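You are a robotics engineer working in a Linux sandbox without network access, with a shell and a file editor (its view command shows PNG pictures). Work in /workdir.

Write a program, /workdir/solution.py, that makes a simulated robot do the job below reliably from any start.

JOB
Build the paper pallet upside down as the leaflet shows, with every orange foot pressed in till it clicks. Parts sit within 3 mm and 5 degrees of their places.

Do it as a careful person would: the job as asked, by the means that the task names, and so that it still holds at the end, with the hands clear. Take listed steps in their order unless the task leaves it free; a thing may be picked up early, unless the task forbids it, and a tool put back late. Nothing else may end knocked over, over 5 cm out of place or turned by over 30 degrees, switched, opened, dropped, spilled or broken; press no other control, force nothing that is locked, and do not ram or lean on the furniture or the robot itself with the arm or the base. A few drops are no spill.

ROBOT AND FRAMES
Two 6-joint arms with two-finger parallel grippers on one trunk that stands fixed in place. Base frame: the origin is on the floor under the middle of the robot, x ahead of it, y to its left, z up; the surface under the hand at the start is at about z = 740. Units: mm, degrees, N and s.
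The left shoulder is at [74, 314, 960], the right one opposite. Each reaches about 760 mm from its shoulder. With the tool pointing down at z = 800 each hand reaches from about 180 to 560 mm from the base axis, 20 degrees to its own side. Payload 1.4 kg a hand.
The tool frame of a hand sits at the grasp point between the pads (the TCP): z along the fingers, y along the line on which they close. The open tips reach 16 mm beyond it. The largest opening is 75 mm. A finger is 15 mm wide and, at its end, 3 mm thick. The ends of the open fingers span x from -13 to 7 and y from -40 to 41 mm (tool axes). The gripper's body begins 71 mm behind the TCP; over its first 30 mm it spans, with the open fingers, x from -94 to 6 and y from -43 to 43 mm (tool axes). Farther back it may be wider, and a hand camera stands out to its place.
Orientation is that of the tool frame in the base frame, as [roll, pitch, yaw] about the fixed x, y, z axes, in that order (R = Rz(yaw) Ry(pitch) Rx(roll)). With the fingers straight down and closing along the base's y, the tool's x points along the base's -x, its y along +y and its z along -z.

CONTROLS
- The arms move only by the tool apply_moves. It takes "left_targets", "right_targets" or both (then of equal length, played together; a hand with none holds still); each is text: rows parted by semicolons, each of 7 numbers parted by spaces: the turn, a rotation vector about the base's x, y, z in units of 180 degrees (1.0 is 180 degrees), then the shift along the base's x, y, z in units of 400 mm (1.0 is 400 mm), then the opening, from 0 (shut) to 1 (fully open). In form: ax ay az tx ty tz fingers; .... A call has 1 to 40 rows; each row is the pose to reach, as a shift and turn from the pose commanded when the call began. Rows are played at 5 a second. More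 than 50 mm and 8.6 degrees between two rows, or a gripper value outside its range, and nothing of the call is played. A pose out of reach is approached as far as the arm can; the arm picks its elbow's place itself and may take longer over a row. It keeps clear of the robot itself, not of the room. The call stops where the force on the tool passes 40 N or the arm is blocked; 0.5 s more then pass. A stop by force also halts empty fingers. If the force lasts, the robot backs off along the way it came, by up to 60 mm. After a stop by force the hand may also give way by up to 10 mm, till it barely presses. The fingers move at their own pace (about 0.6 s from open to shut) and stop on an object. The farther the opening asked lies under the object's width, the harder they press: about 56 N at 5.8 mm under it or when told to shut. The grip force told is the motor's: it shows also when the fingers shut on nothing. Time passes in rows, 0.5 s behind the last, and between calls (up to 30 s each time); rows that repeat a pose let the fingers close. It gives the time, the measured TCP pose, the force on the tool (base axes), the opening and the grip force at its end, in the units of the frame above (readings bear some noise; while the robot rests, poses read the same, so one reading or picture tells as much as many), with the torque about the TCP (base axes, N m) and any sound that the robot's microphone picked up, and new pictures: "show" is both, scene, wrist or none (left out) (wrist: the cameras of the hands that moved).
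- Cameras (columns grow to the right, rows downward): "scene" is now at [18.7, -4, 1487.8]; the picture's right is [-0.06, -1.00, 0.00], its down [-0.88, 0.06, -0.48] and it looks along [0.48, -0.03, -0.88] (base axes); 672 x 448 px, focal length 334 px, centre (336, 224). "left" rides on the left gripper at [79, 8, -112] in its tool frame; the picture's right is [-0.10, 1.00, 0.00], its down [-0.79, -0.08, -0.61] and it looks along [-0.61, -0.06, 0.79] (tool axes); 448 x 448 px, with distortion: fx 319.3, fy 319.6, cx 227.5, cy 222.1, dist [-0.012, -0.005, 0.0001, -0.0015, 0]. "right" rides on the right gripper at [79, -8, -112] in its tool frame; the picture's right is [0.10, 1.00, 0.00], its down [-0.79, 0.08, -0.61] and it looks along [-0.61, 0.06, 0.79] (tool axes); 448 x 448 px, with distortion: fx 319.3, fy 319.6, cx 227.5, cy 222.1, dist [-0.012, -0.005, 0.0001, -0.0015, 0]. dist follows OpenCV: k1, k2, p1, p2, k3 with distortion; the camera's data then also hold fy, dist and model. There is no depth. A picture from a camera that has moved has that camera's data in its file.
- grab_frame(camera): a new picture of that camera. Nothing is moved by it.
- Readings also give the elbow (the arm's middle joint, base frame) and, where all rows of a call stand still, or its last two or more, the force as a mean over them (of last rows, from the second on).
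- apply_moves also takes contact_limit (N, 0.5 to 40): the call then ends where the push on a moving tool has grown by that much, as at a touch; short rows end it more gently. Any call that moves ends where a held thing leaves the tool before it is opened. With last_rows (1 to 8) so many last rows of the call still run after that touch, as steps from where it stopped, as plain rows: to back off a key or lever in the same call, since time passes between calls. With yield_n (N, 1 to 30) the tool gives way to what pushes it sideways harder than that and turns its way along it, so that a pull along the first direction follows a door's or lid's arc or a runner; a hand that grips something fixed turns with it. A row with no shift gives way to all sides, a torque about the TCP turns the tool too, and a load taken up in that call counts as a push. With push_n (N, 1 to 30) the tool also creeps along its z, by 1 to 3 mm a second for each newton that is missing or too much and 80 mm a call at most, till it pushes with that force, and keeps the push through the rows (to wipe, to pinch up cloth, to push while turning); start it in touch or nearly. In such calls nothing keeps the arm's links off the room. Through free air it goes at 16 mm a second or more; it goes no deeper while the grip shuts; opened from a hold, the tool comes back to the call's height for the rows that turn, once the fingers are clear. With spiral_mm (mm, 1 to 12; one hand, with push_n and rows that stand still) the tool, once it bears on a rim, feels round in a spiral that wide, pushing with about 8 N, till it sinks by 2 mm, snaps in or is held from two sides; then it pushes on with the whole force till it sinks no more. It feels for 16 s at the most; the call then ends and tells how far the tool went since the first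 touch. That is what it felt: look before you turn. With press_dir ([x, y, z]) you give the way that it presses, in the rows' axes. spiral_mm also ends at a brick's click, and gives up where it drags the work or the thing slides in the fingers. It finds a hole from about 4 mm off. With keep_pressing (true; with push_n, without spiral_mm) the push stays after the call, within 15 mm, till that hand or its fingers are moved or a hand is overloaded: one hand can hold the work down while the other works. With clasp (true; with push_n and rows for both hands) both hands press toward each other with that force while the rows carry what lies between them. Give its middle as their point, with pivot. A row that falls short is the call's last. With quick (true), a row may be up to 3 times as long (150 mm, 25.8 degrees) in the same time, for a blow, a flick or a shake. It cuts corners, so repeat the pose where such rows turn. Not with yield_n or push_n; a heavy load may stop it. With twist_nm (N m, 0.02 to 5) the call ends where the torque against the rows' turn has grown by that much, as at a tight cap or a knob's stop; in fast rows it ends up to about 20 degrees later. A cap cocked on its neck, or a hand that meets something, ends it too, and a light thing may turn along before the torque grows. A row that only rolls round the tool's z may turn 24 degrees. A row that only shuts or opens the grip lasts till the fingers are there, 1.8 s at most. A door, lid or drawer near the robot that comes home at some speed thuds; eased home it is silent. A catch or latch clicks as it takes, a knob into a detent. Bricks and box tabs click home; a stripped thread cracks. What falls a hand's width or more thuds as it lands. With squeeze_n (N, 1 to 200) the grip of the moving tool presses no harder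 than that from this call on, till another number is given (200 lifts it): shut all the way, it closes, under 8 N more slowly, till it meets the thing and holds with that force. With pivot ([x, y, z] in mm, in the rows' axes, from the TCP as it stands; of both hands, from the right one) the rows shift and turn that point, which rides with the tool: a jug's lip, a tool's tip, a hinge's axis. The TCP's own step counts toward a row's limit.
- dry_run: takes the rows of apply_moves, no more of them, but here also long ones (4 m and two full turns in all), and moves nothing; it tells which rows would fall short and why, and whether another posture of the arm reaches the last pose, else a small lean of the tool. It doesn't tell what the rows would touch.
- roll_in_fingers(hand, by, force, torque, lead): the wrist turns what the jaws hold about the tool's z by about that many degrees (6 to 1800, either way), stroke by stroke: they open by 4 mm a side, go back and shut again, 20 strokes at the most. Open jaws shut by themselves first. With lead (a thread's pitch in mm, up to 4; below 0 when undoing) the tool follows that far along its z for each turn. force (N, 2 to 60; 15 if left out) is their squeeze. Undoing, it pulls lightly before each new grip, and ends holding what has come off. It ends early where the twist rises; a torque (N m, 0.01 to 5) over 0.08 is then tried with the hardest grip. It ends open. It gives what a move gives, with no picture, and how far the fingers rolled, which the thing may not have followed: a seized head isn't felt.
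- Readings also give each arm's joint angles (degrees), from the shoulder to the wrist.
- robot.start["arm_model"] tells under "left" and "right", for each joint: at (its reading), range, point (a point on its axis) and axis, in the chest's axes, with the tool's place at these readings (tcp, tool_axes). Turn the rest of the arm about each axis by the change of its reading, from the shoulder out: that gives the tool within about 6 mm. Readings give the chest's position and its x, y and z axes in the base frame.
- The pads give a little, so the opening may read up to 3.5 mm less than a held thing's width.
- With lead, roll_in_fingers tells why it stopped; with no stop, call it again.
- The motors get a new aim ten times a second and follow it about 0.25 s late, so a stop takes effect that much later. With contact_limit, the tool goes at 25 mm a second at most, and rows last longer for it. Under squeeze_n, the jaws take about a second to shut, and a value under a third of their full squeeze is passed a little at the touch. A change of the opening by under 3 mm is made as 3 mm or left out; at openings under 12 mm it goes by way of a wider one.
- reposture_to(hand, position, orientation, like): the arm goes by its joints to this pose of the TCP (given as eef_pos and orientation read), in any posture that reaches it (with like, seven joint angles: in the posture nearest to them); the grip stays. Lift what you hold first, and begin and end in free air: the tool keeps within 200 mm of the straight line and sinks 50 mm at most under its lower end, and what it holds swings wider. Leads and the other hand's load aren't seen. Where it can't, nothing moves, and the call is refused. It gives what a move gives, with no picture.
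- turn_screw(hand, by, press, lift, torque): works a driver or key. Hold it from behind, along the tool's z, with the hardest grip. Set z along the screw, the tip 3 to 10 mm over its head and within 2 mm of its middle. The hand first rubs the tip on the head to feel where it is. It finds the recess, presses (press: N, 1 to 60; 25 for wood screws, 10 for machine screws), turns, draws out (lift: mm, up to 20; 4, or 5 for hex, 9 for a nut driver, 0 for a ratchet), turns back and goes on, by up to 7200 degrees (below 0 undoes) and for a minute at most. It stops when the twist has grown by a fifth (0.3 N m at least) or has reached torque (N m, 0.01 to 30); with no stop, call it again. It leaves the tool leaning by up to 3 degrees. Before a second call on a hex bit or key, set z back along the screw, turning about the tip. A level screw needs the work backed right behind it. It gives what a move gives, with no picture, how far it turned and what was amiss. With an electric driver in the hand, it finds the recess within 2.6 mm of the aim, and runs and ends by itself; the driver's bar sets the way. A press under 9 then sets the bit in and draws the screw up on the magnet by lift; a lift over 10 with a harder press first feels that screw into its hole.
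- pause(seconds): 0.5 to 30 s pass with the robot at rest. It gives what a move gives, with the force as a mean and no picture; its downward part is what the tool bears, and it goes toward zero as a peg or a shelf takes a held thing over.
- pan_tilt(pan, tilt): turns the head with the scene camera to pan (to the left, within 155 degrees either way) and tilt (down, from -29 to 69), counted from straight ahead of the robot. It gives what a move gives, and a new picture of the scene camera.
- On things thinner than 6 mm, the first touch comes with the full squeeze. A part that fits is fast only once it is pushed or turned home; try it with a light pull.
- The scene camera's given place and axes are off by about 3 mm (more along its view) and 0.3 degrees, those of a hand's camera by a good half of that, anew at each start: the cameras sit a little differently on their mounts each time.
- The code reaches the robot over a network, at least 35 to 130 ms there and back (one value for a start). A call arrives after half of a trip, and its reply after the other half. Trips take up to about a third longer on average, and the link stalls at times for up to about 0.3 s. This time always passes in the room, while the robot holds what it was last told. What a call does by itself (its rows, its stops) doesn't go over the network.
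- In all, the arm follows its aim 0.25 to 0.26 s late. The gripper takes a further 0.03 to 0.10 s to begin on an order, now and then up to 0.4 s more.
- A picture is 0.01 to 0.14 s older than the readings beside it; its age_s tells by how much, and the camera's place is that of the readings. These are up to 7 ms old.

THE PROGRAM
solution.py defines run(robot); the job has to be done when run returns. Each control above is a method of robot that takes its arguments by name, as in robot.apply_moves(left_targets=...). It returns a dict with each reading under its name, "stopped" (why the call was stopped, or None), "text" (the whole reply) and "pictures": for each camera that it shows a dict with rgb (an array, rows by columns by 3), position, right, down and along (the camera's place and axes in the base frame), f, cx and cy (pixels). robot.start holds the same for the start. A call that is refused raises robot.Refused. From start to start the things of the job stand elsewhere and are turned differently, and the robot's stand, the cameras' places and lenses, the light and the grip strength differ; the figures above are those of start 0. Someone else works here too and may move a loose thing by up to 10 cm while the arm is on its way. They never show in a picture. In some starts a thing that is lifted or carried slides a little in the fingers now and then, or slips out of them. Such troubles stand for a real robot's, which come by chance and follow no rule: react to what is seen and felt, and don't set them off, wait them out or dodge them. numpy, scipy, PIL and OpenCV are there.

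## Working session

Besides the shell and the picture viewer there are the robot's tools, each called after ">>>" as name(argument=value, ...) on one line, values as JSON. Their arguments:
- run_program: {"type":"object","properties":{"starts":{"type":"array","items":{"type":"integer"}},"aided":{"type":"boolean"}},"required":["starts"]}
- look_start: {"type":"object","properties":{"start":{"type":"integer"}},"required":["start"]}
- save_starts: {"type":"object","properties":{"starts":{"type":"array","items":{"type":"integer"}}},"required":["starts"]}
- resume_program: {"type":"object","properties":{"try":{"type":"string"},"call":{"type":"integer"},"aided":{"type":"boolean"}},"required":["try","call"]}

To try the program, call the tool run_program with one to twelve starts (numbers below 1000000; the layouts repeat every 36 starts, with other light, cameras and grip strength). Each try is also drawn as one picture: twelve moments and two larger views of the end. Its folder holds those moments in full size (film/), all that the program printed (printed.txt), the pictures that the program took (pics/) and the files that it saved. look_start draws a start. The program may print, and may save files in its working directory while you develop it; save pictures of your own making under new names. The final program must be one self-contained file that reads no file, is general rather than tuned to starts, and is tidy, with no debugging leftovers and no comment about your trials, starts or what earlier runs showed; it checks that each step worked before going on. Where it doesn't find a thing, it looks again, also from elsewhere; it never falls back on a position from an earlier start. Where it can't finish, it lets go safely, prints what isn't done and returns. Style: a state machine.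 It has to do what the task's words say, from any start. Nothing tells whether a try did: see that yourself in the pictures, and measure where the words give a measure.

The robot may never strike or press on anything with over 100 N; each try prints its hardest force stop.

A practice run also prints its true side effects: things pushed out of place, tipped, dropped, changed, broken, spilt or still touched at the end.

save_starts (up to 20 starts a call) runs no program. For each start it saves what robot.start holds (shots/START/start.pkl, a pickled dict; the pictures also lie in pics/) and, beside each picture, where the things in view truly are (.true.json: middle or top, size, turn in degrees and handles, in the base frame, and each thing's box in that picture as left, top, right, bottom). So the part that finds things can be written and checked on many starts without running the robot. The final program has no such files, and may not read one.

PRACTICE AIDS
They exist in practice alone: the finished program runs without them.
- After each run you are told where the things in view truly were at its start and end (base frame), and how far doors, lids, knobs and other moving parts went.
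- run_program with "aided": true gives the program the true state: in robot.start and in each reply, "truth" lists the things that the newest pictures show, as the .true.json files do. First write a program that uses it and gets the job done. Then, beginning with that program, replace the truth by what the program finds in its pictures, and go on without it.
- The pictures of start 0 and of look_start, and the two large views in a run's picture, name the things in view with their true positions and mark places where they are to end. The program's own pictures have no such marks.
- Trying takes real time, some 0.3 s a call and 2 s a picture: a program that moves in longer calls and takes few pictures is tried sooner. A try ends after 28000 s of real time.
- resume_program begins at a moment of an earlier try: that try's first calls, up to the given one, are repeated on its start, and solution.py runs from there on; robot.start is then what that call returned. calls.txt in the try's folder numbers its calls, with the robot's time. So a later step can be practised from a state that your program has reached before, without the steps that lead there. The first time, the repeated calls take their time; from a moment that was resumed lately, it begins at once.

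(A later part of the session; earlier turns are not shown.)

```bash
cd /workdir && wc -l src/*.py && cat src/h_planner.py
```

```text
   150 src/a_geom.py
   239 src/b_arm.py
   196 src/c_parts.py
   293 src/d_view.py
   172 src/e_plan.py
   158 src/f_survey.py
   235 src/g_pallet.py
   246 src/h_planner.py
   362 src/i_hand.py
   214 src/j_job.py
  2265 total


# ---------------------------------------------------------------- planning

RELAY_COST, RAKE_COST = 0.9, 0.6
DECK_SHIFT, ROLLING_RADIUS = 40.0, 204.0
RAKE_TURNS = np.array([rot_z(yaw) @ rot_y(-lean) @ DOWN @ rot_z(roll)
                       for yaw in (-20, 0, 20) for lean in range(22, 77, 6) for roll in range(-90, 91, 30)])


class Planner:
    """Chooses the next transfer: straight to a slot, by way of a free spot, or to get at a part."""

    def __init__(self, arms, world):
        self.arms, self.world = arms, world
        self.fetched = []

    def nearest_arm(self, place):
        return min(self.arms, key=lambda arm: np.linalg.norm(place - arm_base(arm.side)))

    def stand(self, part, things, cost=0.0, grasps=None):
        obstacles = [thing for thing in things if thing is not part] + ROBOT_BODY
        return Stand(part, self.arms, grasps or GRASPS[part.kind], obstacles, cost)

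    def target(self, slot, things):
        """The stand in a slot. A foot is held so that the camera sees its end and the hole."""
        stand = self.stand(Part(slot.kind, slot.release), things)
        if slot.kind == "foot":
            stand.costs += [np.inf if not -57 < grasp.lean < 15 else 0.04 * max(grasp.lean + 6, 0) for _, grasp in stand.options]
        return stand

    def free_spots(self, things, room):
        """Spots of the table with this much room round them, the roomiest of each patch, with their room."""
        spots = []
        for corner in [np.array([x, y, TABLE]) for x in (300, 440, 580) for y in range(-600, 601, 150)]:
            patch = level_grid(corner, 70, 14).reshape(-1, 3)
            gaps = np.min([thing.distance(patch + 15 * UP) for thing in things + ROBOT_BODY], axis=0)
            gaps = np.minimum(gaps, depth_inside(self.world.outline, patch) - 30)
            best = (np.minimum(gaps, room + 40) - 0.05 * np.linalg.norm(patch - corner, axis=1)).argmax()
            if gaps[best] > room:
                spots.append((patch[best], gaps[best]))
        return spots

    def relays(self, kind):
        """Stands in which the part is upright and can be taken afresh, also by the other arm."""
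        deck, things = self.world.deck, self.world.things
        height = {"core": CORE_HALF, "runner": RUNNER_HALF[2], "foot": FOOT_HALF}[kind]
        lanes = [(a + b) / 2 for a, b in zip(COLUMNS, COLUMNS[1:])]
        poses = [(deck.at @ pose((x, y, DECK_HALF[2] + height), rot_z(90)), 0.3 * (kind == "foot"))
                 for x in lanes for y in ((0,) if kind == "runner" else (-90, 0, 90))]
        if kind != "runner":
            poses += [(pose(spot + height * UP), 0.3 * math.exp((50 - gap) / 20))
                      for spot, gap in self.free_spots(things, 50) if abs(spot[1]) < 520]
        others = [thing for thing in things if thing is not deck]
        return [self.stand(Part(kind, at), things, RELAY_COST + cost) for at, cost in poses
                if clearance(raised(at, 15)[None], part_balls(Part(kind, at)), others)[0] > 12]

    def route(self, parts, slots):
        """The cost and the first transfer of the best route from one of these parts to one of these slots."""
        things = self.world.things
        if slots[0].kind == "runner" and parts:
            base = arm_base(self.nearest_arm(np.mean([part.place for part in self.world.loose("runner")], axis=0)).side)
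            slots = [max(slots, key=lambda slot: np.linalg.norm(slot.at[:3, 3] - base))]
        targets = [self.target(slot, [thing for thing in things if [thing] != parts]) for slot in slots]
        sources = [self.stand(part, things, part.failures) for part in parts]
        sources = [source for source in sources if np.isfinite(source.costs).any()]
        cost, first = cheapest_route(sources, [], targets)
        if sources and cost > 2 * RELAY_COST + 1:
            cost, first = cheapest_route(sources, self.relays(slots[0].kind), targets)
        if first:
            first.slot = next((slot for slot in slots if np.allclose(slot.release, first.goal)), None)
        return cost, first

    def placement(self, part, arm, grasp, take, spots, others):
        """The transfer that sets the part, held at this tool pose, down on the handiest of these spots."""
        across = unit(take[:3, 1] - part.axis * (take[:3, 1] @ part.axis))
        level = np.array([np.cross(across, part.axis), across, part.axis]) @ part.at[:3, :3]
        rests = [(sense * tilt, height) for tilt, height in RESTS[part.kind][:2] for sense in ((1, -1) if tilt else (1,))]
        rests += [(180, CORE_HALF)] * (part.kind == "core")
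        rests = [pose(height * UP, rot_y(tilt) @ level) for tilt, height in rests]
        rests.append(shifted(nearest_pose(part, part.at_rest(0)), -part.place * [1, 1, 0]))
        goals = np.array([pose(spot, rot_z(turn)) @ rest for spot, _ in spots for rest in rests for turn in range(0, 360, 20)])
        puts, out = goals @ inverse(part.at) @ take, (goals[:, :3, 3] - arm_base(arm.side))[:, :2]
        costs = np.repeat([math.exp((48 - gap) / 20) for _, gap in spots], len(goals) // len(spots))
        costs += ((np.linalg.norm(out, axis=1) - 400) / 130) ** 2 + 0.4 * (1 + (unit(out) * goals[:, :2, 2]).sum(axis=1))
        costs += 3.0 * (part.kind == "core") * (np.abs(goals[:, 2, 2]) < 0.5)
        costs += 0.5 * reach_costs(arm, puts, grasp.opening, others + ROBOT_BODY)
        for best in np.argsort(costs)[:np.isfinite(costs).sum()]:
            if clearance(raised(goals[best], 8)[None], part_balls(part), others)[0] > 0:
                return Transfer(part, arm, grasp, take, puts[best], costs[best], goals[best])
        return None

    def spots_for(self, part, others):
        return self.free_spots(others, 60 if part.kind == "runner" else 48)

    def set_aside(self, hand, grasp):
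        """The transfer that frees a hand of what it holds, or None."""
        part = Part(hand.held.kind, hand.tool @ hand.hold)
        others = [thing for thing in self.world.things if thing is not hand.held]
        spots = self.spots_for(part, others)
        return self.placement(part, hand, grasp, hand.tool, spots, others) if spots else None

    def fetch(self, part, things, away_from=None):
        """The transfer that sets the part down where it is easy to take, or None."""
        others = [thing for thing in things if thing is not part]
        stand = Stand(part, self.arms, AWKWARD_GRASPS[part.kind], things + ROBOT_BODY)
        spots = [(spot, gap) for spot, gap in self.spots_for(part, others)
                 if away_from is None or np.linalg.norm(spot - away_from) > 200]
        best, order = None, np.argsort(stand.costs)
        for option in np.r_[order[:6], order[6:120:8]] if spots else ():
            if stand.costs[option] + 0.3 < (best.cost if best else np.inf):
                transfer = self.placement(part, *stand.options[option], stand.tools[option], spots, others)
                if transfer:
                    transfer.cost += stand.costs[option]
                    best = transfer if best is None or transfer.cost < best.cost else best
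        rake = self.rake(part, others) if away_from is None and not (best and best.cost < 2.2) else None
        return min(filter(None, (best, rake)), key=lambda transfer: transfer.cost, default=None)

    def rake_ways(self, part, home, others):
        """Costs, directions and lengths of the best clear ways home; a lying foot rolls round in a circle."""
        lengths, ways = np.arange(15, 226, 15), []
        if part.kind == "foot" and abs(part.axis[2]) < 0.8:
            apex = pose(part.place - ROLLING_RADIUS * part.axis)
            tracks = [(unit(sense * np.cross(UP, part.axis) + 0.3 * unit(home)), 0.0,
                       [apex @ pose(turn=rot_z(sense * angle)) @ inverse(apex) @ part.at for angle in np.degrees(lengths / ROLLING_RADIUS)])
                      for sense in (-1, 1)]
        else:
            tracks = [(way, 3 * (way @ part.axis) ** 2, [shifted(part.at, length * way) for length in lengths[:6]])
                      for way in [rot_z(angle) @ unit(home) for angle in range(-48, 49, 12)]]
        for way, cost, poses in tracks:
            gaps = clearance(raised(poses, 8), part_balls(part), others)
            clear = np.cumprod(gaps > min(gaps[0], 2) - 1).sum()
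            gains = np.linalg.norm(home) - np.linalg.norm((part.place + home - np.array(poses)[:clear, :3, 3])[:, :2], axis=1)
            if clear >= 3 and gains.max() > 15:
                ways.append((cost + 30 / gains.max() + 0.02 * max(40 - gains[:6].max(), 0), way, lengths[clear - 1]))
        return sorted(ways, key=lambda way: way[0])[:2]

    def rake(self, part, others):
        """The stroke of the shut fingers, over a far part or in a core's bore, that draws it nearer; or None."""
        arm = self.nearest_arm(part.place)
        home = (arm_base(arm.side) - part.place) * [1, 1, 0]
        if part.kind == "runner" or np.linalg.norm(home) < 600:
            return None
        upright, balls, best = abs(part.axis[2]) > 0.8, hand_balls(arm.side, 0), None
        top = part.place + UP * (part.bounds()[1][2] - part.place[2] if upright else SOLIDS[part.kind][0][0][0])
        by_bore = upright and part.kind == "core"
        hooks = np.array([(-short, 8, 1.5 + short / 8) for short in (0, 4, 8)] if by_bore else
                         [(behind, depth, 25 / behind - depth / 30) for behind in (32, 40, 48, 56) for depth in (3, 10, 17)])
        turns = rot_z(heading(-home)) @ RAKE_TURNS
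        for way_cost, way, length in self.rake_ways(part, home, others):
            tips = np.array([pose(top - behind * way - depth * UP, turn) for behind, depth, _ in hooks for turn in turns])
            tools, (behind, depth, costs) = tips @ pose(-FINGER_END * UP), np.repeat(hooks, len(turns), axis=0).T
            costs = RAKE_COST + costs + way_cost + 0.35 * reach_costs(arm, tools, 0, others + ROBOT_BODY)
            options = np.argsort(costs)[:np.isfinite(costs).sum()]
            if len(options) and not by_bore:
                options = options[clearance(tools[options], balls, [part]) > -2]
            for option in options[:60]:
                stroke = 60 if by_bore else min(length + 15, 2 * behind[option])
                twist = np.r_[stroke * way - (21 - depth[option]) * UP, 12 * np.cross(unit(home), UP)]
                path = np.array([nudged(tips[option], share * twist) for share in (0.25, 0.5, 0.75, 1)]) @ pose(-FINGER_END * UP)
                if (costs[option] < (best.cost if best else np.inf) and clearance(path, balls, others).min() > 1
                        and not arm.calibration.overreach(path).any()):
                    best = Transfer(part, arm, STROKE, tools[option], path[-1], costs[option], shifted(part.at, 0.6 * stroke * way))
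        return best

    def ways_to_fetch(self, part):
        """Costs and transfers that bring a part within easy reach, or clear a neighbour out of its way."""
        things, fetch = self.world.things, self.fetch(part, self.world.things)
        again = 2.5 * self.fetched.count(part) + part.failures
        ways = [(fetch.cost + again, fetch)] if fetch else []
        if not fetch or fetch.cost + again > 4:
            others = [other for other in self.world.loose() if 0 < np.linalg.norm(other.place - part.place) < 230]
            for other in sorted(others, key=lambda other: np.linalg.norm(other.place - part.place))[:3]:
                fetch = self.fetch(other, things, part.place)
                if fetch:
                    freed = self.fetch(part, [thing for thing in things if thing is not other])
                    own = 0.5 * fetch.cost + 2.5 * self.fetched.count(other) + other.failures
                    ways.append((own + again + (freed.cost if freed else 12), fetch))
        return ways

    def walled_in(self):
        """The loose feet that would be much harder to take once cores and runners stand on the deck."""
        world = self.world
        fixed = [thing for thing in world.things if thing.kind not in STEPS] + ROBOT_BODY
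        built = [Part(slot.kind, slot.at) for slot in world.slots]

        def cost(foot, obstacles):
            return min(Stand(foot, self.arms, AWKWARD_GRASPS["foot"], obstacles + [foot]).costs.min(), 20)

        return [foot for foot in world.loose("foot") if world.deck.distance(foot.place) < 130 and foot not in self.fetched
                and cost(foot, fixed + built) > max(cost(foot, fixed) + 0.7, 1.8)]

    def in_the_way(self, slots):
        """The loose parts that lie where the parts of these slots have to go."""
        points = np.vstack([carry(raised(slot.at, up), part_balls(slot)[:, :3]) for slot in slots for up in (0, 30)])
        room = 12 if slots[0].kind == "runner" else 28
        return [part for part in self.world.loose() if part.distance(points).min() < room]

    def next_transfer(self, slots):
        """What to move next so that one of these slots gets filled, or None."""
        ways = [] if self.world.seated() else [way for foot in self.walled_in() for way in self.ways_to_fetch(foot)]
        ways = [way for way in ways if way[0] < 10]
        if not ways:
            parts = self.in_the_way(slots)[:1] or self.world.loose(slots[0].kind)
            ways = [self.route([part for part in parts if part.kind == slots[0].kind], slots)]
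            if ways[0][0] > 6.5:
                ways += [(cost + 3.5, fetch) for part in parts for cost, fetch in self.ways_to_fetch(part)]
        cost, best = min(ways, key=lambda way: way[0])
        return best if np.isfinite(cost) else None

    def hardest_slot(self, deck):
        """The cost of the hardest slot with the deck lying so."""
        things, worst = [deck] + [thing for thing in self.world.things if thing.kind == "leaflet"], 0.0
        for slot in pallet_slots(deck):
            worst = max(worst, min(self.target(slot, things).costs.min(), 20))
            things.append(Part(slot.kind, slot.at))
        return worst

    def deck_shift(self):
        """If a slot is hardly within reach: the pull at one of the deck's holes that helps most; else None."""
        deck = self.world.deck
        others = [thing for thing in self.world.things if thing is not deck] + ROBOT_BODY
        least, best = self.hardest_slot(deck) - 0.7, None
        for x, y in HOLES if least > 1.6 else ():
            way = unit(deck.at[:3, :3] @ [x, y, 0])
            moved = Part("deck", shifted(deck.at, DECK_SHIFT * way))
            crowding = sum(2.0 for other in self.world.parts if min(moved.distance(hull).min() for hull in other.hulls()) < 3)
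            if min(other.distance(moved.hulls()[0]).min() for other in others if other.kind not in STEPS) < 5:
                continue
            cost = self.hardest_slot(moved) + crowding
            hole = Part("foot", deck.at @ pose((x, y, -FOOT_HALF - 3)))
            stand = Stand(hole, self.arms, [grasp for grasp in PRESSES if abs(grasp.lean) < 20], others)
            option = stand.costs.argmin()
            if cost < least and np.isfinite(stand.costs[option]):
                hook = stand.tools[option]
                least, best = cost, Transfer(deck, *stand.options[option], hook, shifted(hook, (DECK_SHIFT + 11) * way), cost)
        return best

    def press(self, slot):
        """The arm and the tool pose with which to press a foot, with the wrist as near above it as can be; or None."""
        stand = self.stand(slot.part, self.world.things, grasps=PRESSES)
        wrists = np.array([arm_chain(arm.side, arm.calibration.joints(tool))[1][2]
                           for (arm, _), tool in zip(stand.options, stand.tools)])
        costs = stand.costs + ((wrists - slot.part.place)[:, :2] ** 2).sum(axis=1) / 55 ** 2
        option = costs.argmin()
        return (stand.options[option][0], stand.tools[option]) if np.isfinite(costs[option]) else None
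```

```bash
cd /workdir && cat src/j_job.py
```

```text
# --------------------------------------------------------------------- job

MOST_TRANSFERS, MOST_MISHAPS, MOST_SEARCHES, MOST_PRESSES = 80, 30, 4, 4
HEAD_POSES = [dict(pan=0, tilt=58), dict(pan=-20, tilt=52), dict(pan=20, tilt=52)]


class Job:
    """The state machine: each state does one step, checks it, and gives the next state."""

    def __init__(self, robot):
        self.troubles = (Mishap, robot.Refused)
        self.link, self.world = Link(robot), World()
        self.hands = [Hand(self.link, side, self.world) for side in SIDES]
        self.planner = Planner(self.hands, self.world)
        self.transfer = self.failed = None
        self.uncalibrated, self.deck_placed = list(self.hands), False
        self.transfers = self.mishaps = self.searches = 0

    def run(self):
        state = self.prepare
        while state:
            say("==", state.__name__)  #DEV
            checkpoint(self, state)  #DEV
            try:
                state = state()
            except self.troubles as trouble:
                print("Trouble:", trouble)
                say("TROUBLE", trouble)  #DEV
                self.failed, self.mishaps = state, self.mishaps + 1
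                spare = MOST_MISHAPS - self.mishaps
                state = self.recover if spare > 0 else self.give_up if spare > -3 else self.report

    def prepare(self):
        for hand in self.hands:
            hand.follow([PARKED], rest=2)
        self.link.call("pan_tilt", **HEAD_POSES[0])
        return self.survey

    def survey(self):
        """With both arms out of the way, sees where everything lies."""
        for hand in self.hands:
            hand.park()
        if not self.world.update(self.link.view("scene"), [hand.held for hand in self.hands]):
            self.link.call("pan_tilt", **HEAD_POSES[(self.mishaps + 1) % len(HEAD_POSES)])
            raise Mishap("the deck is not to be seen")
        compare_world(self.world)  #DEV
        if any(hand.held for hand in self.hands):
            return self.set_aside
        return self.calibrate if self.uncalibrated else self.plan

    def search(self):
        """Looks again from elsewhere for the parts that are missing or seem out of reach."""
        world = self.world
        self.searches += 1
        for part in world.loose():
            world.forget(part)
        del world.doubted[::2]
        for slot in world.slots:
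            slot.seen_empty = False
        for head in HEAD_POSES[::-1]:
            self.link.call("pan_tilt", **head)
            world.update(self.link.view("scene"), [])
        for hand in self.hands:
            if any(map(world.missing, STEPS)):
                hand.sweep()
        return self.plan

    def calibrate(self):
        """Learns from pictures of the deck where each hand truly is."""
        while self.uncalibrated:
            hand = self.uncalibrated[-1]
            side, hand.calibration = SIDES[hand.side], Calibration(hand.side)
            for x, y, z, yaw, pitch in ((-100, 80, 220, -20, 0), (-50, 150, 190, -70, 10), (-40, 60, 150, 10, 0)):
                hand.travel(pose(self.world.deck.place + [x, side * y, z], rot_z(side * yaw) @ rot_y(pitch) @ DOWN))
                hand.look()
            hand.park()
            self.uncalibrated.pop()
        return self.plan

    def plan(self):
        slots = [slot for slot in self.world.slots if slot.part is None]
        if not slots or self.transfers >= MOST_TRANSFERS:
            return self.press
        if not self.deck_placed:
            self.deck_placed, self.transfer = True, self.planner.deck_shift()
            if self.transfer:
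                return self.pull_deck
        self.transfers += 1
        self.transfer = t = self.planner.next_transfer([slot for slot in slots if slot.kind == slots[0].kind])
        if t: say("PLAN", t.part.kind, t.arm.side, t.part.place, "->", t.goal[:3, 3], "slot" if t.slot else "", "a%d l%d s%d k%d" % (t.grasp.along, t.grasp.lean, t.grasp.short, t.grasp.skew), round(t.cost, 1))  #DEV
        return self.sight if self.transfer else self.search if self.searches < MOST_SEARCHES else self.press

    def pull_deck(self):
        self.transfer.arm.pull(self.transfer)
        return self.survey

    def sight(self):
        """Looks at the part from close by; one that already sits in a slot stays there."""
        hand, part = self.transfer.arm, self.transfer.part
        part.failures += 1
        hand.opening = self.transfer.grasp.opening
        hand.travel(backed_off(self.transfer.take))
        hand.find(part)
        slot = self.world.slot_at(part)
        if slot and slot.holds(part):
            slot.fill(part)
            return self.survey
        return self.rake if self.transfer.grasp is STROKE else self.take

    def rake(self):
        self.transfer.arm.rake(self.transfer)
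        return self.survey

    def take(self):
        self.transfer.arm.take(self.transfer)
        return self.seat if self.transfer.slot else self.set_down

    def set_down(self):
        transfer = self.transfer
        transfer.arm.set_down(transfer.goal, transfer.put, transfer.grasp.opening)
        transfer.part.failures -= 1
        if transfer.grasp not in GRASPS[transfer.part.kind]:
            self.planner.fetched.append(transfer.part)
        return self.survey

    def seat(self):
        hand, slot, part = self.transfer.arm, self.transfer.slot, self.transfer.part
        slot.seen_empty = False
        if not hand.seat(slot, self.transfer.put):
            raise Mishap("a %s does not go in" % part.kind)
        part.at = slot.settled(part)
        hand.let_go(self.transfer.grasp.opening)
        return self.check

    def check(self):
        """Sees whether the part that was let go sits in its slot."""
        hand, slot, part = self.transfer.arm, self.transfer.slot, self.transfer.part
        hand.look()
        if not hand.inspect(part):
            self.world.forget(part)
            raise Mishap("a %s is not where it was let go" % part.kind)
        compare(hand, part)  #DEV
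        if not slot.holds(part):
            raise Mishap("a %s does not sit in its place" % part.kind)
        slot.fill(part)
        return self.survey

    def press(self):
        """Presses each foot, and again while a click is lacking: a foot may have clicked as it was put in."""
        feet = [slot for slot in self.world.slots if slot.kind == "foot" and slot.part]
        most = MOST_PRESSES if self.link.clicks < len(feet) else 1
        slots = [slot for slot in feet if not slot.clicked and slot.presses < most]
        if not slots:
            return self.finish
        slot = min(slots, key=lambda slot: (slot.presses, -slot.at[1, 3]))
        slot.presses += 1
        choice = self.planner.press(slot)
        if choice:
            hand, tool = choice
            for other in self.hands:
                if other is not hand:
                    other.park()
            slot.clicked = hand.press(slot, tool)
            say("PRESSED", slot.at[:3, 3], slot.clicked, self.link.sounds)  #DEV
        return self.press

    def recover(self):
        """Lifts the hands clear, forgets a part that has left the fingers, and shuns the pose that failed."""
        if self.failed in (self.sight, self.take, self.rake):
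            self.transfer.arm.failed_poses.append(self.transfer.take)
        elif self.failed in (self.set_down, self.seat, self.check):
            self.transfer.arm.failed_poses.append(self.transfer.put)
        for hand in self.hands:
            if hand.held and hand.width < self.transfer.grasp.width - 9:
                self.world.forget(hand.held)
                hand.held = None
            if np.abs(hand.q - PARKED).max() > 5 and hand.tool[2, 3] < TABLE + 180:
                hand.glide(raised(hand.tool, 40))
        return self.set_aside if self.transfer and self.transfer.arm.held and self.failed != self.set_aside else self.survey

    def set_aside(self):
        """Frees a hand that still holds a part after a mishap."""
        hand, grasp = self.transfer.arm, self.transfer.grasp
        aside = self.planner.set_aside(hand, grasp)
        if aside:
            hand.set_down(aside.goal, aside.put, grasp.opening)
        else:
            hand.set_down(self.transfer.origin, self.transfer.take, grasp.opening)
        return self.survey if self.mishaps < MOST_MISHAPS else self.press

    def give_up(self):
        """Puts down what is held, and presses the feet that are in."""
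        return self.set_aside if any(hand.held for hand in self.hands) else self.press

    def finish(self):
        for hand in self.hands:
            hand.park()
        self.link.view("scene")  #DEV
        compare_world(self.world)  #DEV
        return self.report

    def report(self):
        slots = self.world.slots
        lacks = ["%d of the %s parts not in place" % (count, kind) for kind in STEPS
                 for count in [COUNTS[kind] - sum(slot.kind == kind and slot.part is not None for slot in slots)] if count]
        unclicked = COUNTS["foot"] - self.link.clicks
        lacks += ["%d feet not clicked in" % unclicked] * (unclicked > 0)
        print("Not done: " + ", ".join(lacks) if lacks else "The pallet is built, and all six feet clicked.")


def run(robot):
    Job(robot).run()
```

```bash
cd /workdir && cat src/i_hand.py
```

```text
# -------------------------------------------------------------------- hand

PARKED = np.array([-75.0, 0, 95, 85, 90, -30])
SQUEEZE = 25.0
WIDE = (10, 6, 4, 3, 2, 2)
SWEEP = [(330, 0, 0), (480, 40, 15), (590, 150, 35), (600, 380, 35), (500, 580, 25), (420, 300, 5), (270, 560, 0), (250, 250, -10)]


class Entry:
    """How a kind of part goes in: tipped about its end, so that one edge catches, then slid home and set upright."""

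    def __init__(self, end, lean, start, finish, within):
        self.end, self.lean, self.start, self.finish, self.within = pose(end * UP), lean, start, finish, within

    def pose(self, level, way, along, height, lean=1.0):
        """The pose of the part's end: so far along the way, with its lowest edge so high."""
        edge = CORE_RADIUS * math.sin(math.radians(lean * self.lean)) * np.linalg.norm(way)
        return nudged(level @ self.end, np.r_[along * way + (height + edge) * UP, lean * self.lean * np.cross(UP, way)])


ENTRIES = {"core": Entry(-CORE_HALF, 12, -2.5, 1.5, 2.2), "runner": Entry(-RUNNER_HALF[2], 8, 1.2, -1.0, 1.2),
           "foot": Entry(-FOOT_HALF, 0, 0, 0, 1.4)}


class Hand(Arm):
    """An arm with its camera and the part that it holds."""

    def __init__(self, link, side, world):
        super().__init__(link, side)
        self.world = world
        self.held = self.hold = self.sight = None

    @property
    def obstacles(self):
        return [thing for thing in self.world.things if thing is not self.held] + ROBOT_BODY

    def view(self):
        """A picture from the hand with the gripper masked, and the camera's pose on the tool."""
        view, tool = self.link.view(self.side), self.tool
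        mount = inverse(self.read_pose()) @ view.camera
        view.camera = tool @ mount
        finger = [(x, y, z) for z, back, front, inner, outer in finger_rows(self.width)
                  for x in (back, front + 1) for y in (inner - 2, outer + 2)]
        finger += [(x, self.width / 2 + y, FINGER_END + 2) for x in (-7, 7) for y in (-2, 5)]
        body = [(x, y, z) for x in (-96, 8) for y in (-62, 62) for z in (-62, -90)]
        for solid in (finger, np.array(finger) * [1, -1, 1], body):
            paint(view.free, view.pixels(carry(tool, solid)), 0)
        return view, mount

    def follow_held(self, view):
        """Fits the held part's pose between the fingers, then masks it."""
        part, tool = self.held, self.tool
        axes = np.kron(np.eye(2), tool[:3, :3].T)
        spreads = ([1.5, 2, 1.5, 0.7, 1.5, 0.7], [10 if part.kind == "runner" else 6, 2, 6, 3, 10, 3])
        part.at = tool @ self.hold
        best_fit(view, part, [Freedom([part], tool[:3, 3], axes * np.c_[spread]) for spread in spreads], self.world.things)
        self.hold = inverse(tool) @ part.at
        view.free[widened(view.covered_by(part), 2) > 0] = 0

    def fit_surroundings(self, view, loaded):
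        """Fits the camera and the things near it, leaving out parts that don't match; also tells if most did."""
        world, tool = self.world, self.tool
        doubt = self.calibration.doubt(self.q, self.way) + loaded * np.diag([1.5, 1.5, 2.5, 0.3, 0.3, 0.3]) ** 2
        camera = Freedom(None, tool[:3, 3], np.linalg.cholesky(doubt).T)
        parts = [part for part in world.parts if part is not self.held and np.linalg.norm(part.place - tool[:3, 3]) < 300]
        screens = [thing for thing in world.things if thing is not self.held and thing not in [world.deck] + parts]
        expected = 0
        for attempt in range(3):
            riders = [part for part in parts if part in world.seated()]
            freedoms = [Freedom.level([world.deck] + riders, 2, 0.5)] * world.jolted
            freedoms += [Freedom.level([part], *((0.7, 0.3) if part in riders else (3, 3))) for part in parts]
            fit = Fit(view, [world.deck] + parts, [camera] + freedoms, screens)
            (fit.search() if np.trace(doubt[:3, :3]) > 60 else fit).refine(WIDE)
            expected = max(expected, fit.shown.sum())
            wrong = [part for part, shown in zip(parts, fit.shown[1:]) if shown > 3 and fit.count(part) < 0.55 * shown]
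            if not wrong or attempt == 2:
                break
            fit.undo()
            parts, screens = [part for part in parts if part not in wrong], screens + wrong
        return fit, not fit.contradicts(world.deck) and (expected < 25 or fit.matched.sum() > 0.35 * expected)

    def look(self, loaded=False):
        """Learns from a picture where the tool and the things round it truly are; looks twice if it makes no sense."""
        world, deck_before = self.world, self.world.deck.at
        for last in (False, True):
            view, mount = self.view()
            if self.held:
                self.follow_held(view)
            fit, plausible = self.fit_surroundings(view, loaded)
            note("look", view, fit)  #DEV
            say("   look" + " IMPLAUSIBLE" * (not plausible), " ".join("%s%d/%d" % (p.kind[0], m, s) for p, m, s in zip(fit.parts, fit.matched, fit.shown) if s), twist_between(self.tool, view.camera @ inverse(mount)))  #DEV
            if plausible or last:
                break
            fit.undo()
            self.calibration.distrust()
            self.link.call("pause", seconds=0.5)
        if fit.contradicts(world.deck):
            fit.undo()
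            raise Mishap("the deck is not where it was")
        seen, self.sight = view.camera @ inverse(mount), fit
        for part in world.seated():
            if part not in fit.parts:
                part.at = world.deck.at @ inverse(deck_before) @ part.at
        if not loaded:
            self.calibration.learn(self.q, self.way, seen, fit.covariance(fit.freedoms[0]))
        if self.held:
            self.held.at = seen @ self.hold

    def inspect(self, part):
        """Fits a part to the last picture, allowing that it is raised or tilted; tells whether it is there."""
        tilt, slot = 2 if part.kind == "runner" else 6, self.world.slot_at(part)
        best = (0.0, part.at)
        for at in [part.at] + ([nearest_pose(part, at) for at in slot.guesses()] if slot else []):
            part.at = at
            freedoms = [Freedom.level([part], 1.5, 0.7, 0.5), Freedom.level([part], 3, 2, 4, tilt),
                        Freedom.level([part], 7, 4, 5, 2 * tilt)]
            share = best_fit(self.sight.view, part, freedoms[part.kind == "runner":], self.world.things)
            best = (share, part.at) if share > best[0] + 0.07 else best
            if best[0] > 0.75:
                break
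        part.at = best[1]
        return best[0] > (0.8 if slot and slot.kind == "core" and slot.shows_hole(self.sight.view) else 0.6)

    def inspect_propped(self, part):
        """Tries whether a part lies on or against others; tells whether it was found so."""
        best = (0.6, None)
        for at in part.propped():
            guess = Part(part.kind, at)
            fit = Fit(self.sight.view, [guess], [Freedom.level([guess], 5, 4, 7, 8)],
                      [thing for thing in self.world.things if thing is not part]).refine(WIDE)
            if fit.count(guess) > 25 and guess.bottom > TABLE - 6:
                best = max(best, (fit.share(guess), guess.at), key=lambda match: match[0])
        say("   propped", best[0], best[1] is not None and twist_between(part.at, best[1]))  #DEV
        if best[1] is not None:
            part.at, part.seen_from = best[1], None
        return best[1] is not None

    def find(self, part):
        """Makes sure where a loose part lies; one that is not there is forgotten."""
        self.look()
        world, slot = self.world, self.world.slot_at(part)
        if not slot:
            if part in self.sight.parts and self.sight.share(part) > 0.7:
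                return
            others = [thing for thing in world.things if thing is not part]
            survey = Survey(self.sight.view, world.outline)
            found, quality = survey.likeliest(part.kind, survey.evidence(part.kind, others), world.ground(part.place), others)
            say("   refound", quality, found and (found.place, found.axis))  #DEV
            if quality > 0.72:
                part.at = nearest_pose(part, found.at)
                return
        if not self.inspect(part) and not self.inspect_propped(part):
            world.forget(part)
            world.doubted.append(part.place)
            if slot:
                slot.seen_empty = True
            raise Mishap("a %s is not where it was" % part.kind)

    def sweep(self):
        """Looks over this side of the table from above for the missing parts, till one is found."""
        world, known = self.world, len(self.world.parts)
        for x, y, lean in SWEEP:
            place = np.array([x, y * SIDES[self.side], TABLE + 200])
            tool = pose(place, rot_z(heading(place - arm_base(self.side))) @ rot_y(-lean) @ DOWN)
            if len(world.parts) == known and np.isfinite(reach_costs(self, tool[None], self.opening, self.obstacles)[0]):
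                self.travel(tool)
                self.look()
                world.seek_parts(Survey(self.sight.view, world.outline))
        self.park()

    def travel(self, goal):
        """Goes to a tool pose by the lowest way that keeps clear of all things."""
        balls = hand_balls(self.side, max(self.width, self.opening))
        if self.held:
            load = part_balls(self.held)
            balls = np.vstack([balls, np.c_[carry(self.hold, load[:, :3]), load[:, 3]]])
        start, ways = self.tool, []
        for level in min(start[2, 3], goal[2, 3]) + np.arange(0, 301, 30):
            first, last = (raised(end, max(0.0, level - end[2, 3])) for end in (start, goal))
            rise, sink = self.line(start, first, 25), self.line(last, goal, 20)
            over = self.calibration.joints(last)
            path = np.clip([self.q] + rise + list(np.linspace(rise[-1], over, 24)) + sink, JOINT_LOW + 2, JOINT_HIGH - 2)
            tools = np.array([self.calibration.tool(q) for q in path])
            gaps = clearance(tools, balls, self.obstacles)
            run = np.r_[0, np.cumsum(np.linalg.norm(np.diff(tools[:, :3, 3], axis=0), axis=1))]
            wanted = np.minimum(22, np.minimum(gaps[0] + 0.15 * run, gaps[-1] + 0.15 * (run[-1] - run)))
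            ways.append(((gaps - wanted).min(), np.vstack([path[1:len(rise) + 3], path[[-len(sink) - 1]], path[-len(sink) - 1:]])))
            if ways[-1][0] > -2:
                break
        lack, path = max(ways, key=lambda way: way[0])
        if lack < -2: say("   tight way", round(lack, 1))  #DEV
        if lack < -18:
            raise Mishap("the %s arm finds no clear way" % self.side)
        self.follow(path, rest=2)

    def park(self):
        if np.abs(self.q - PARKED).max() > 5:
            self.travel(self.calibration.tool(PARKED))
        if self.held:
            self.held.at = self.tool @ self.hold

    def approach(self, goal, within):
        """Goes in to a pose, and once more with its miss taken off if it comes to rest too far from it."""
        start = self.tool
        self.glide(goal, 6, free=False)
        miss = goal[:3, 3] - self.tool[:3, 3]
        say("   approach", miss)  #DEV
        if np.linalg.norm(miss) > within:
            self.glide(nudged(goal, 0.6 * twist_between(goal, start)), 8, free=False)
            self.glide(shifted(goal, np.clip(miss, -6, 6)), 6, free=False)
            say("   again", goal[:3, 3] - self.tool[:3, 3])  #DEV

    def take(self, transfer):
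        """Grips and lifts the part that has just been found."""
        part, grasp = transfer.part, transfer.grasp
        grip = inverse(transfer.origin) @ transfer.take
        goal, change = part.at @ grip, twist_between(transfer.origin, part.at)
        gap = clearance(np.array([goal, backed_off(goal, 0.35)]), hand_balls(self.side, self.opening), self.obstacles).min()
        say("   found", change, "gap", round(gap, 1))  #DEV
        if np.linalg.norm(change[:3]) > 20 or np.linalg.norm(change[3:]) > 15 or gap < -3:
            raise Mishap("a %s lies otherwise than planned" % part.kind)
        self.glide(backed_off(goal, 0.35))
        self.look()
        if part not in self.sight.parts and Fit(self.sight.view, [part], [Freedom.level([part], 2, 2)],
                                                self.world.things).refine().contradicts(part):
            raise Mishap("a %s is gone from before the fingers" % part.kind)
        self.approach(part.at @ grip, 3.0)
        self.grip(0, 6, squeeze_n=SQUEEZE)
        say("   gripped", self.width)  #DEV
        if not grasp.width - 7 < self.width < grasp.width + 5 + abs(grasp.skew) / 3:
            self.let_go(grasp.opening)
            raise Mishap("the fingers missed a %s" % part.kind)
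        self.held, self.hold = part, inverse(self.tool) @ part.at
        self.hold = nudged(self.hold, np.r_[0, -self.hold[1, 3], 0, 0, 0, 0] * (not grasp.skew))
        self.glide(raised(self.tool, 70))
        self.look()

    def let_go(self, opening):
        self.grip(opening)
        self.held = None
        self.glide(backed_off(self.tool))

    def set_down(self, goal, put, opening):
        """Puts the held part down on a level surface, much as planned."""
        part = self.held
        self.travel(raised(put, 45))
        self.look()
        rest = Part(part.kind, put @ self.hold)
        if abs(goal[2, 2]) > 0.9:
            rest.at = nearest_pose(rest, goal)
        floor = Part(part.kind, goal).bottom
        rest.at = raised(rest.at, floor - rest.bottom)
        for sink in (3, 8):
            self.glide(raised(rest.at, -sink) @ inverse(self.hold), 5, free=False)
            self.look(loaded=True)
            say("   down", twist_between(rest.at, part.at), round(part.bottom - floor, 1))  #DEV
            if part.bottom < floor + 2:
                break
        part.at = part.at_rest(floor)
        self.let_go(opening)

    def way_in(self, slot):
        """The direction in which the held part can best be tipped over its slot; zero if in none."""
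        level, entry = nearest_pose(self.held, slot.aim), ENTRIES[slot.kind]
        ways = [sense * level[:3, 1] for sense in (-1, 1)] if slot.kind == "runner" else SPINS[::2, :3, 0]
        tools = np.array([entry.pose(level, way, 0, 0) for way in ways]) @ inverse(self.hold @ entry.end)
        costs = reach_costs(self, tools, self.width, self.obstacles)
        return ways[costs.argmin()] if entry.lean and np.isfinite(costs.min()) else np.zeros(3)

    def seat(self, slot, put):
        """Brings the held part into its slot, trying again with each miss taken off; tells whether it is in."""
        part, entry, touch = self.held, ENTRIES[slot.kind], FIRST_TOUCH[slot.kind]
        self.travel(raised(put, touch + 45))
        self.look()
        way, offset, misses, tries = self.way_in(slot), np.zeros(6), 0, 0
        say("   way", way, way @ self.tool[:3, :3])  #DEV
        for attempt in range(20):
            level = slot.trial(part, tries)
            command = nudged(entry.pose(level, way, entry.start, touch + 4), offset) @ inverse(self.hold @ entry.end)
            joints = self.calibration.joints(command)
            self.descend(command, 16)
            self.look()
            level, grip = slot.trial(part, tries), inverse(self.hold @ entry.end)
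            miss = twist_between(entry.pose(level, way, entry.start, touch + 4), part.at @ entry.end)
            error = twist_between(self.calibration.tool(joints) @ inverse(grip), part.at @ entry.end)
            offset += (-error - offset) * (0.7 if attempt else 1) * [1, 1, 1, 0, 0, slot.kind == "runner"]
            off = np.linalg.norm(miss[:2]) + HOLE_OUT * abs(math.radians(miss[5])) * (slot.kind == "runner")
            say("   hover", attempt, "miss", miss, "error", error, self.force)  #DEV
            compare(self, part)  #DEV
            if error[2] > 10:
                return False
            misses += 1
            if off > entry.within * (0.8 + 0.2 * misses):
                continue
            depth = touch - 12 if slot.kind == "foot" else -3
            steps = [(entry.start, depth, 1), (entry.finish, depth, 1), (0, depth, 0)] if way.any() else [(0, depth, 0)]
            poses = [self.tool] + [entry.pose(level, way, *step) @ grip for step in steps]
            poses[1] = shifted(poses[1], miss[:3] * [1, 1, 0])
            self.follow([q for a, b in zip(poses, poses[1:]) for q in self.line(a, b, 3.5)], free=False)
            self.world.jolted, misses, tries = True, 0, tries + 1
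            self.look(loaded=True)
            say("   peck", attempt, twist_between(nearest_pose(part, slot.aim), part.at), slot.heights(part), self.force)  #DEV
            compare(self, part)  #DEV
            if slot.heights(part).max() < touch - (3.5 if slot.kind == "runner" else 6):
                if slot.kind == "foot":
                    self.glide(raised(poses[-1], -depth), 6, free=False)
                return True
            if tries > 6:
                break
        return False

    def press(self, slot, tool):
        """Presses a foot with the shut fingers, harder and harder till it clicks; tells whether it did."""
        touch = inverse(slot.part.at) @ tool
        self.opening = 0
        self.travel(backed_off(tool, 0.6))
        self.look()
        tool = slot.part.at @ touch
        self.glide(raised(tool, 22))
        self.approach(raised(tool, 7), 3.5)
        self.glide(raised(self.tool, -10), 3, free=False)
        light, clicks = self.aim, self.link.clicks
        with suppress(Mishap):  # The arm stops by itself where it can press no harder.
            for force in range(12, 37, 2 + 2 * slot.presses):
                self.play([light + self.bearing(force)] * 2)
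                say("   force", force, self.force)  #DEV
                if self.link.clicks > clicks or np.linalg.norm(self.force) > 34:
                    break
            self.play([light] * 2)
        self.glide(backed_off(tool, 0.6))
        return self.link.clicks > clicks

    def rake(self, transfer):
        """Strokes the part that has just been found toward the robot."""
        moved = transfer.part.place - transfer.origin[:3, 3]
        if np.linalg.norm(moved) > 20:
            raise Mishap("a %s lies otherwise than planned" % transfer.part.kind)
        self.glide(raised(shifted(transfer.take, moved), 25))
        self.look()
        moved = transfer.part.place - transfer.origin[:3, 3]
        self.glide(raised(shifted(transfer.take, moved), -3), 4, free=False)
        say("   hooked", transfer.take[:3, 3] + moved - self.tool[:3, 3], self.force)  #DEV
        self.link.view(self.side)  #DEV
        self.glide(shifted(transfer.put, moved), 4, free=False)
        say("   raked", transfer.put[:3, 3] + moved - self.tool[:3, 3], self.force)  #DEV
        self.link.view(self.side)  #DEV
        self.glide(raised(self.tool, 70))

    def pull(self, transfer):
        """Draws the deck along with the shut fingers in one of its holes."""
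        self.opening = 0
        self.travel(raised(transfer.take, 70))
        self.look()
        self.glide(raised(transfer.take, 35))
        self.approach(raised(transfer.take, 20), 3.0)
        self.glide(transfer.take, 5, free=False)
        self.glide(transfer.put, 4, free=False)
        back = 8 * unit(transfer.take[:3, 3] - transfer.put[:3, 3])
        self.glide(shifted(self.tool, back), 4, free=False)
        self.glide(raised(self.tool, 80))
```

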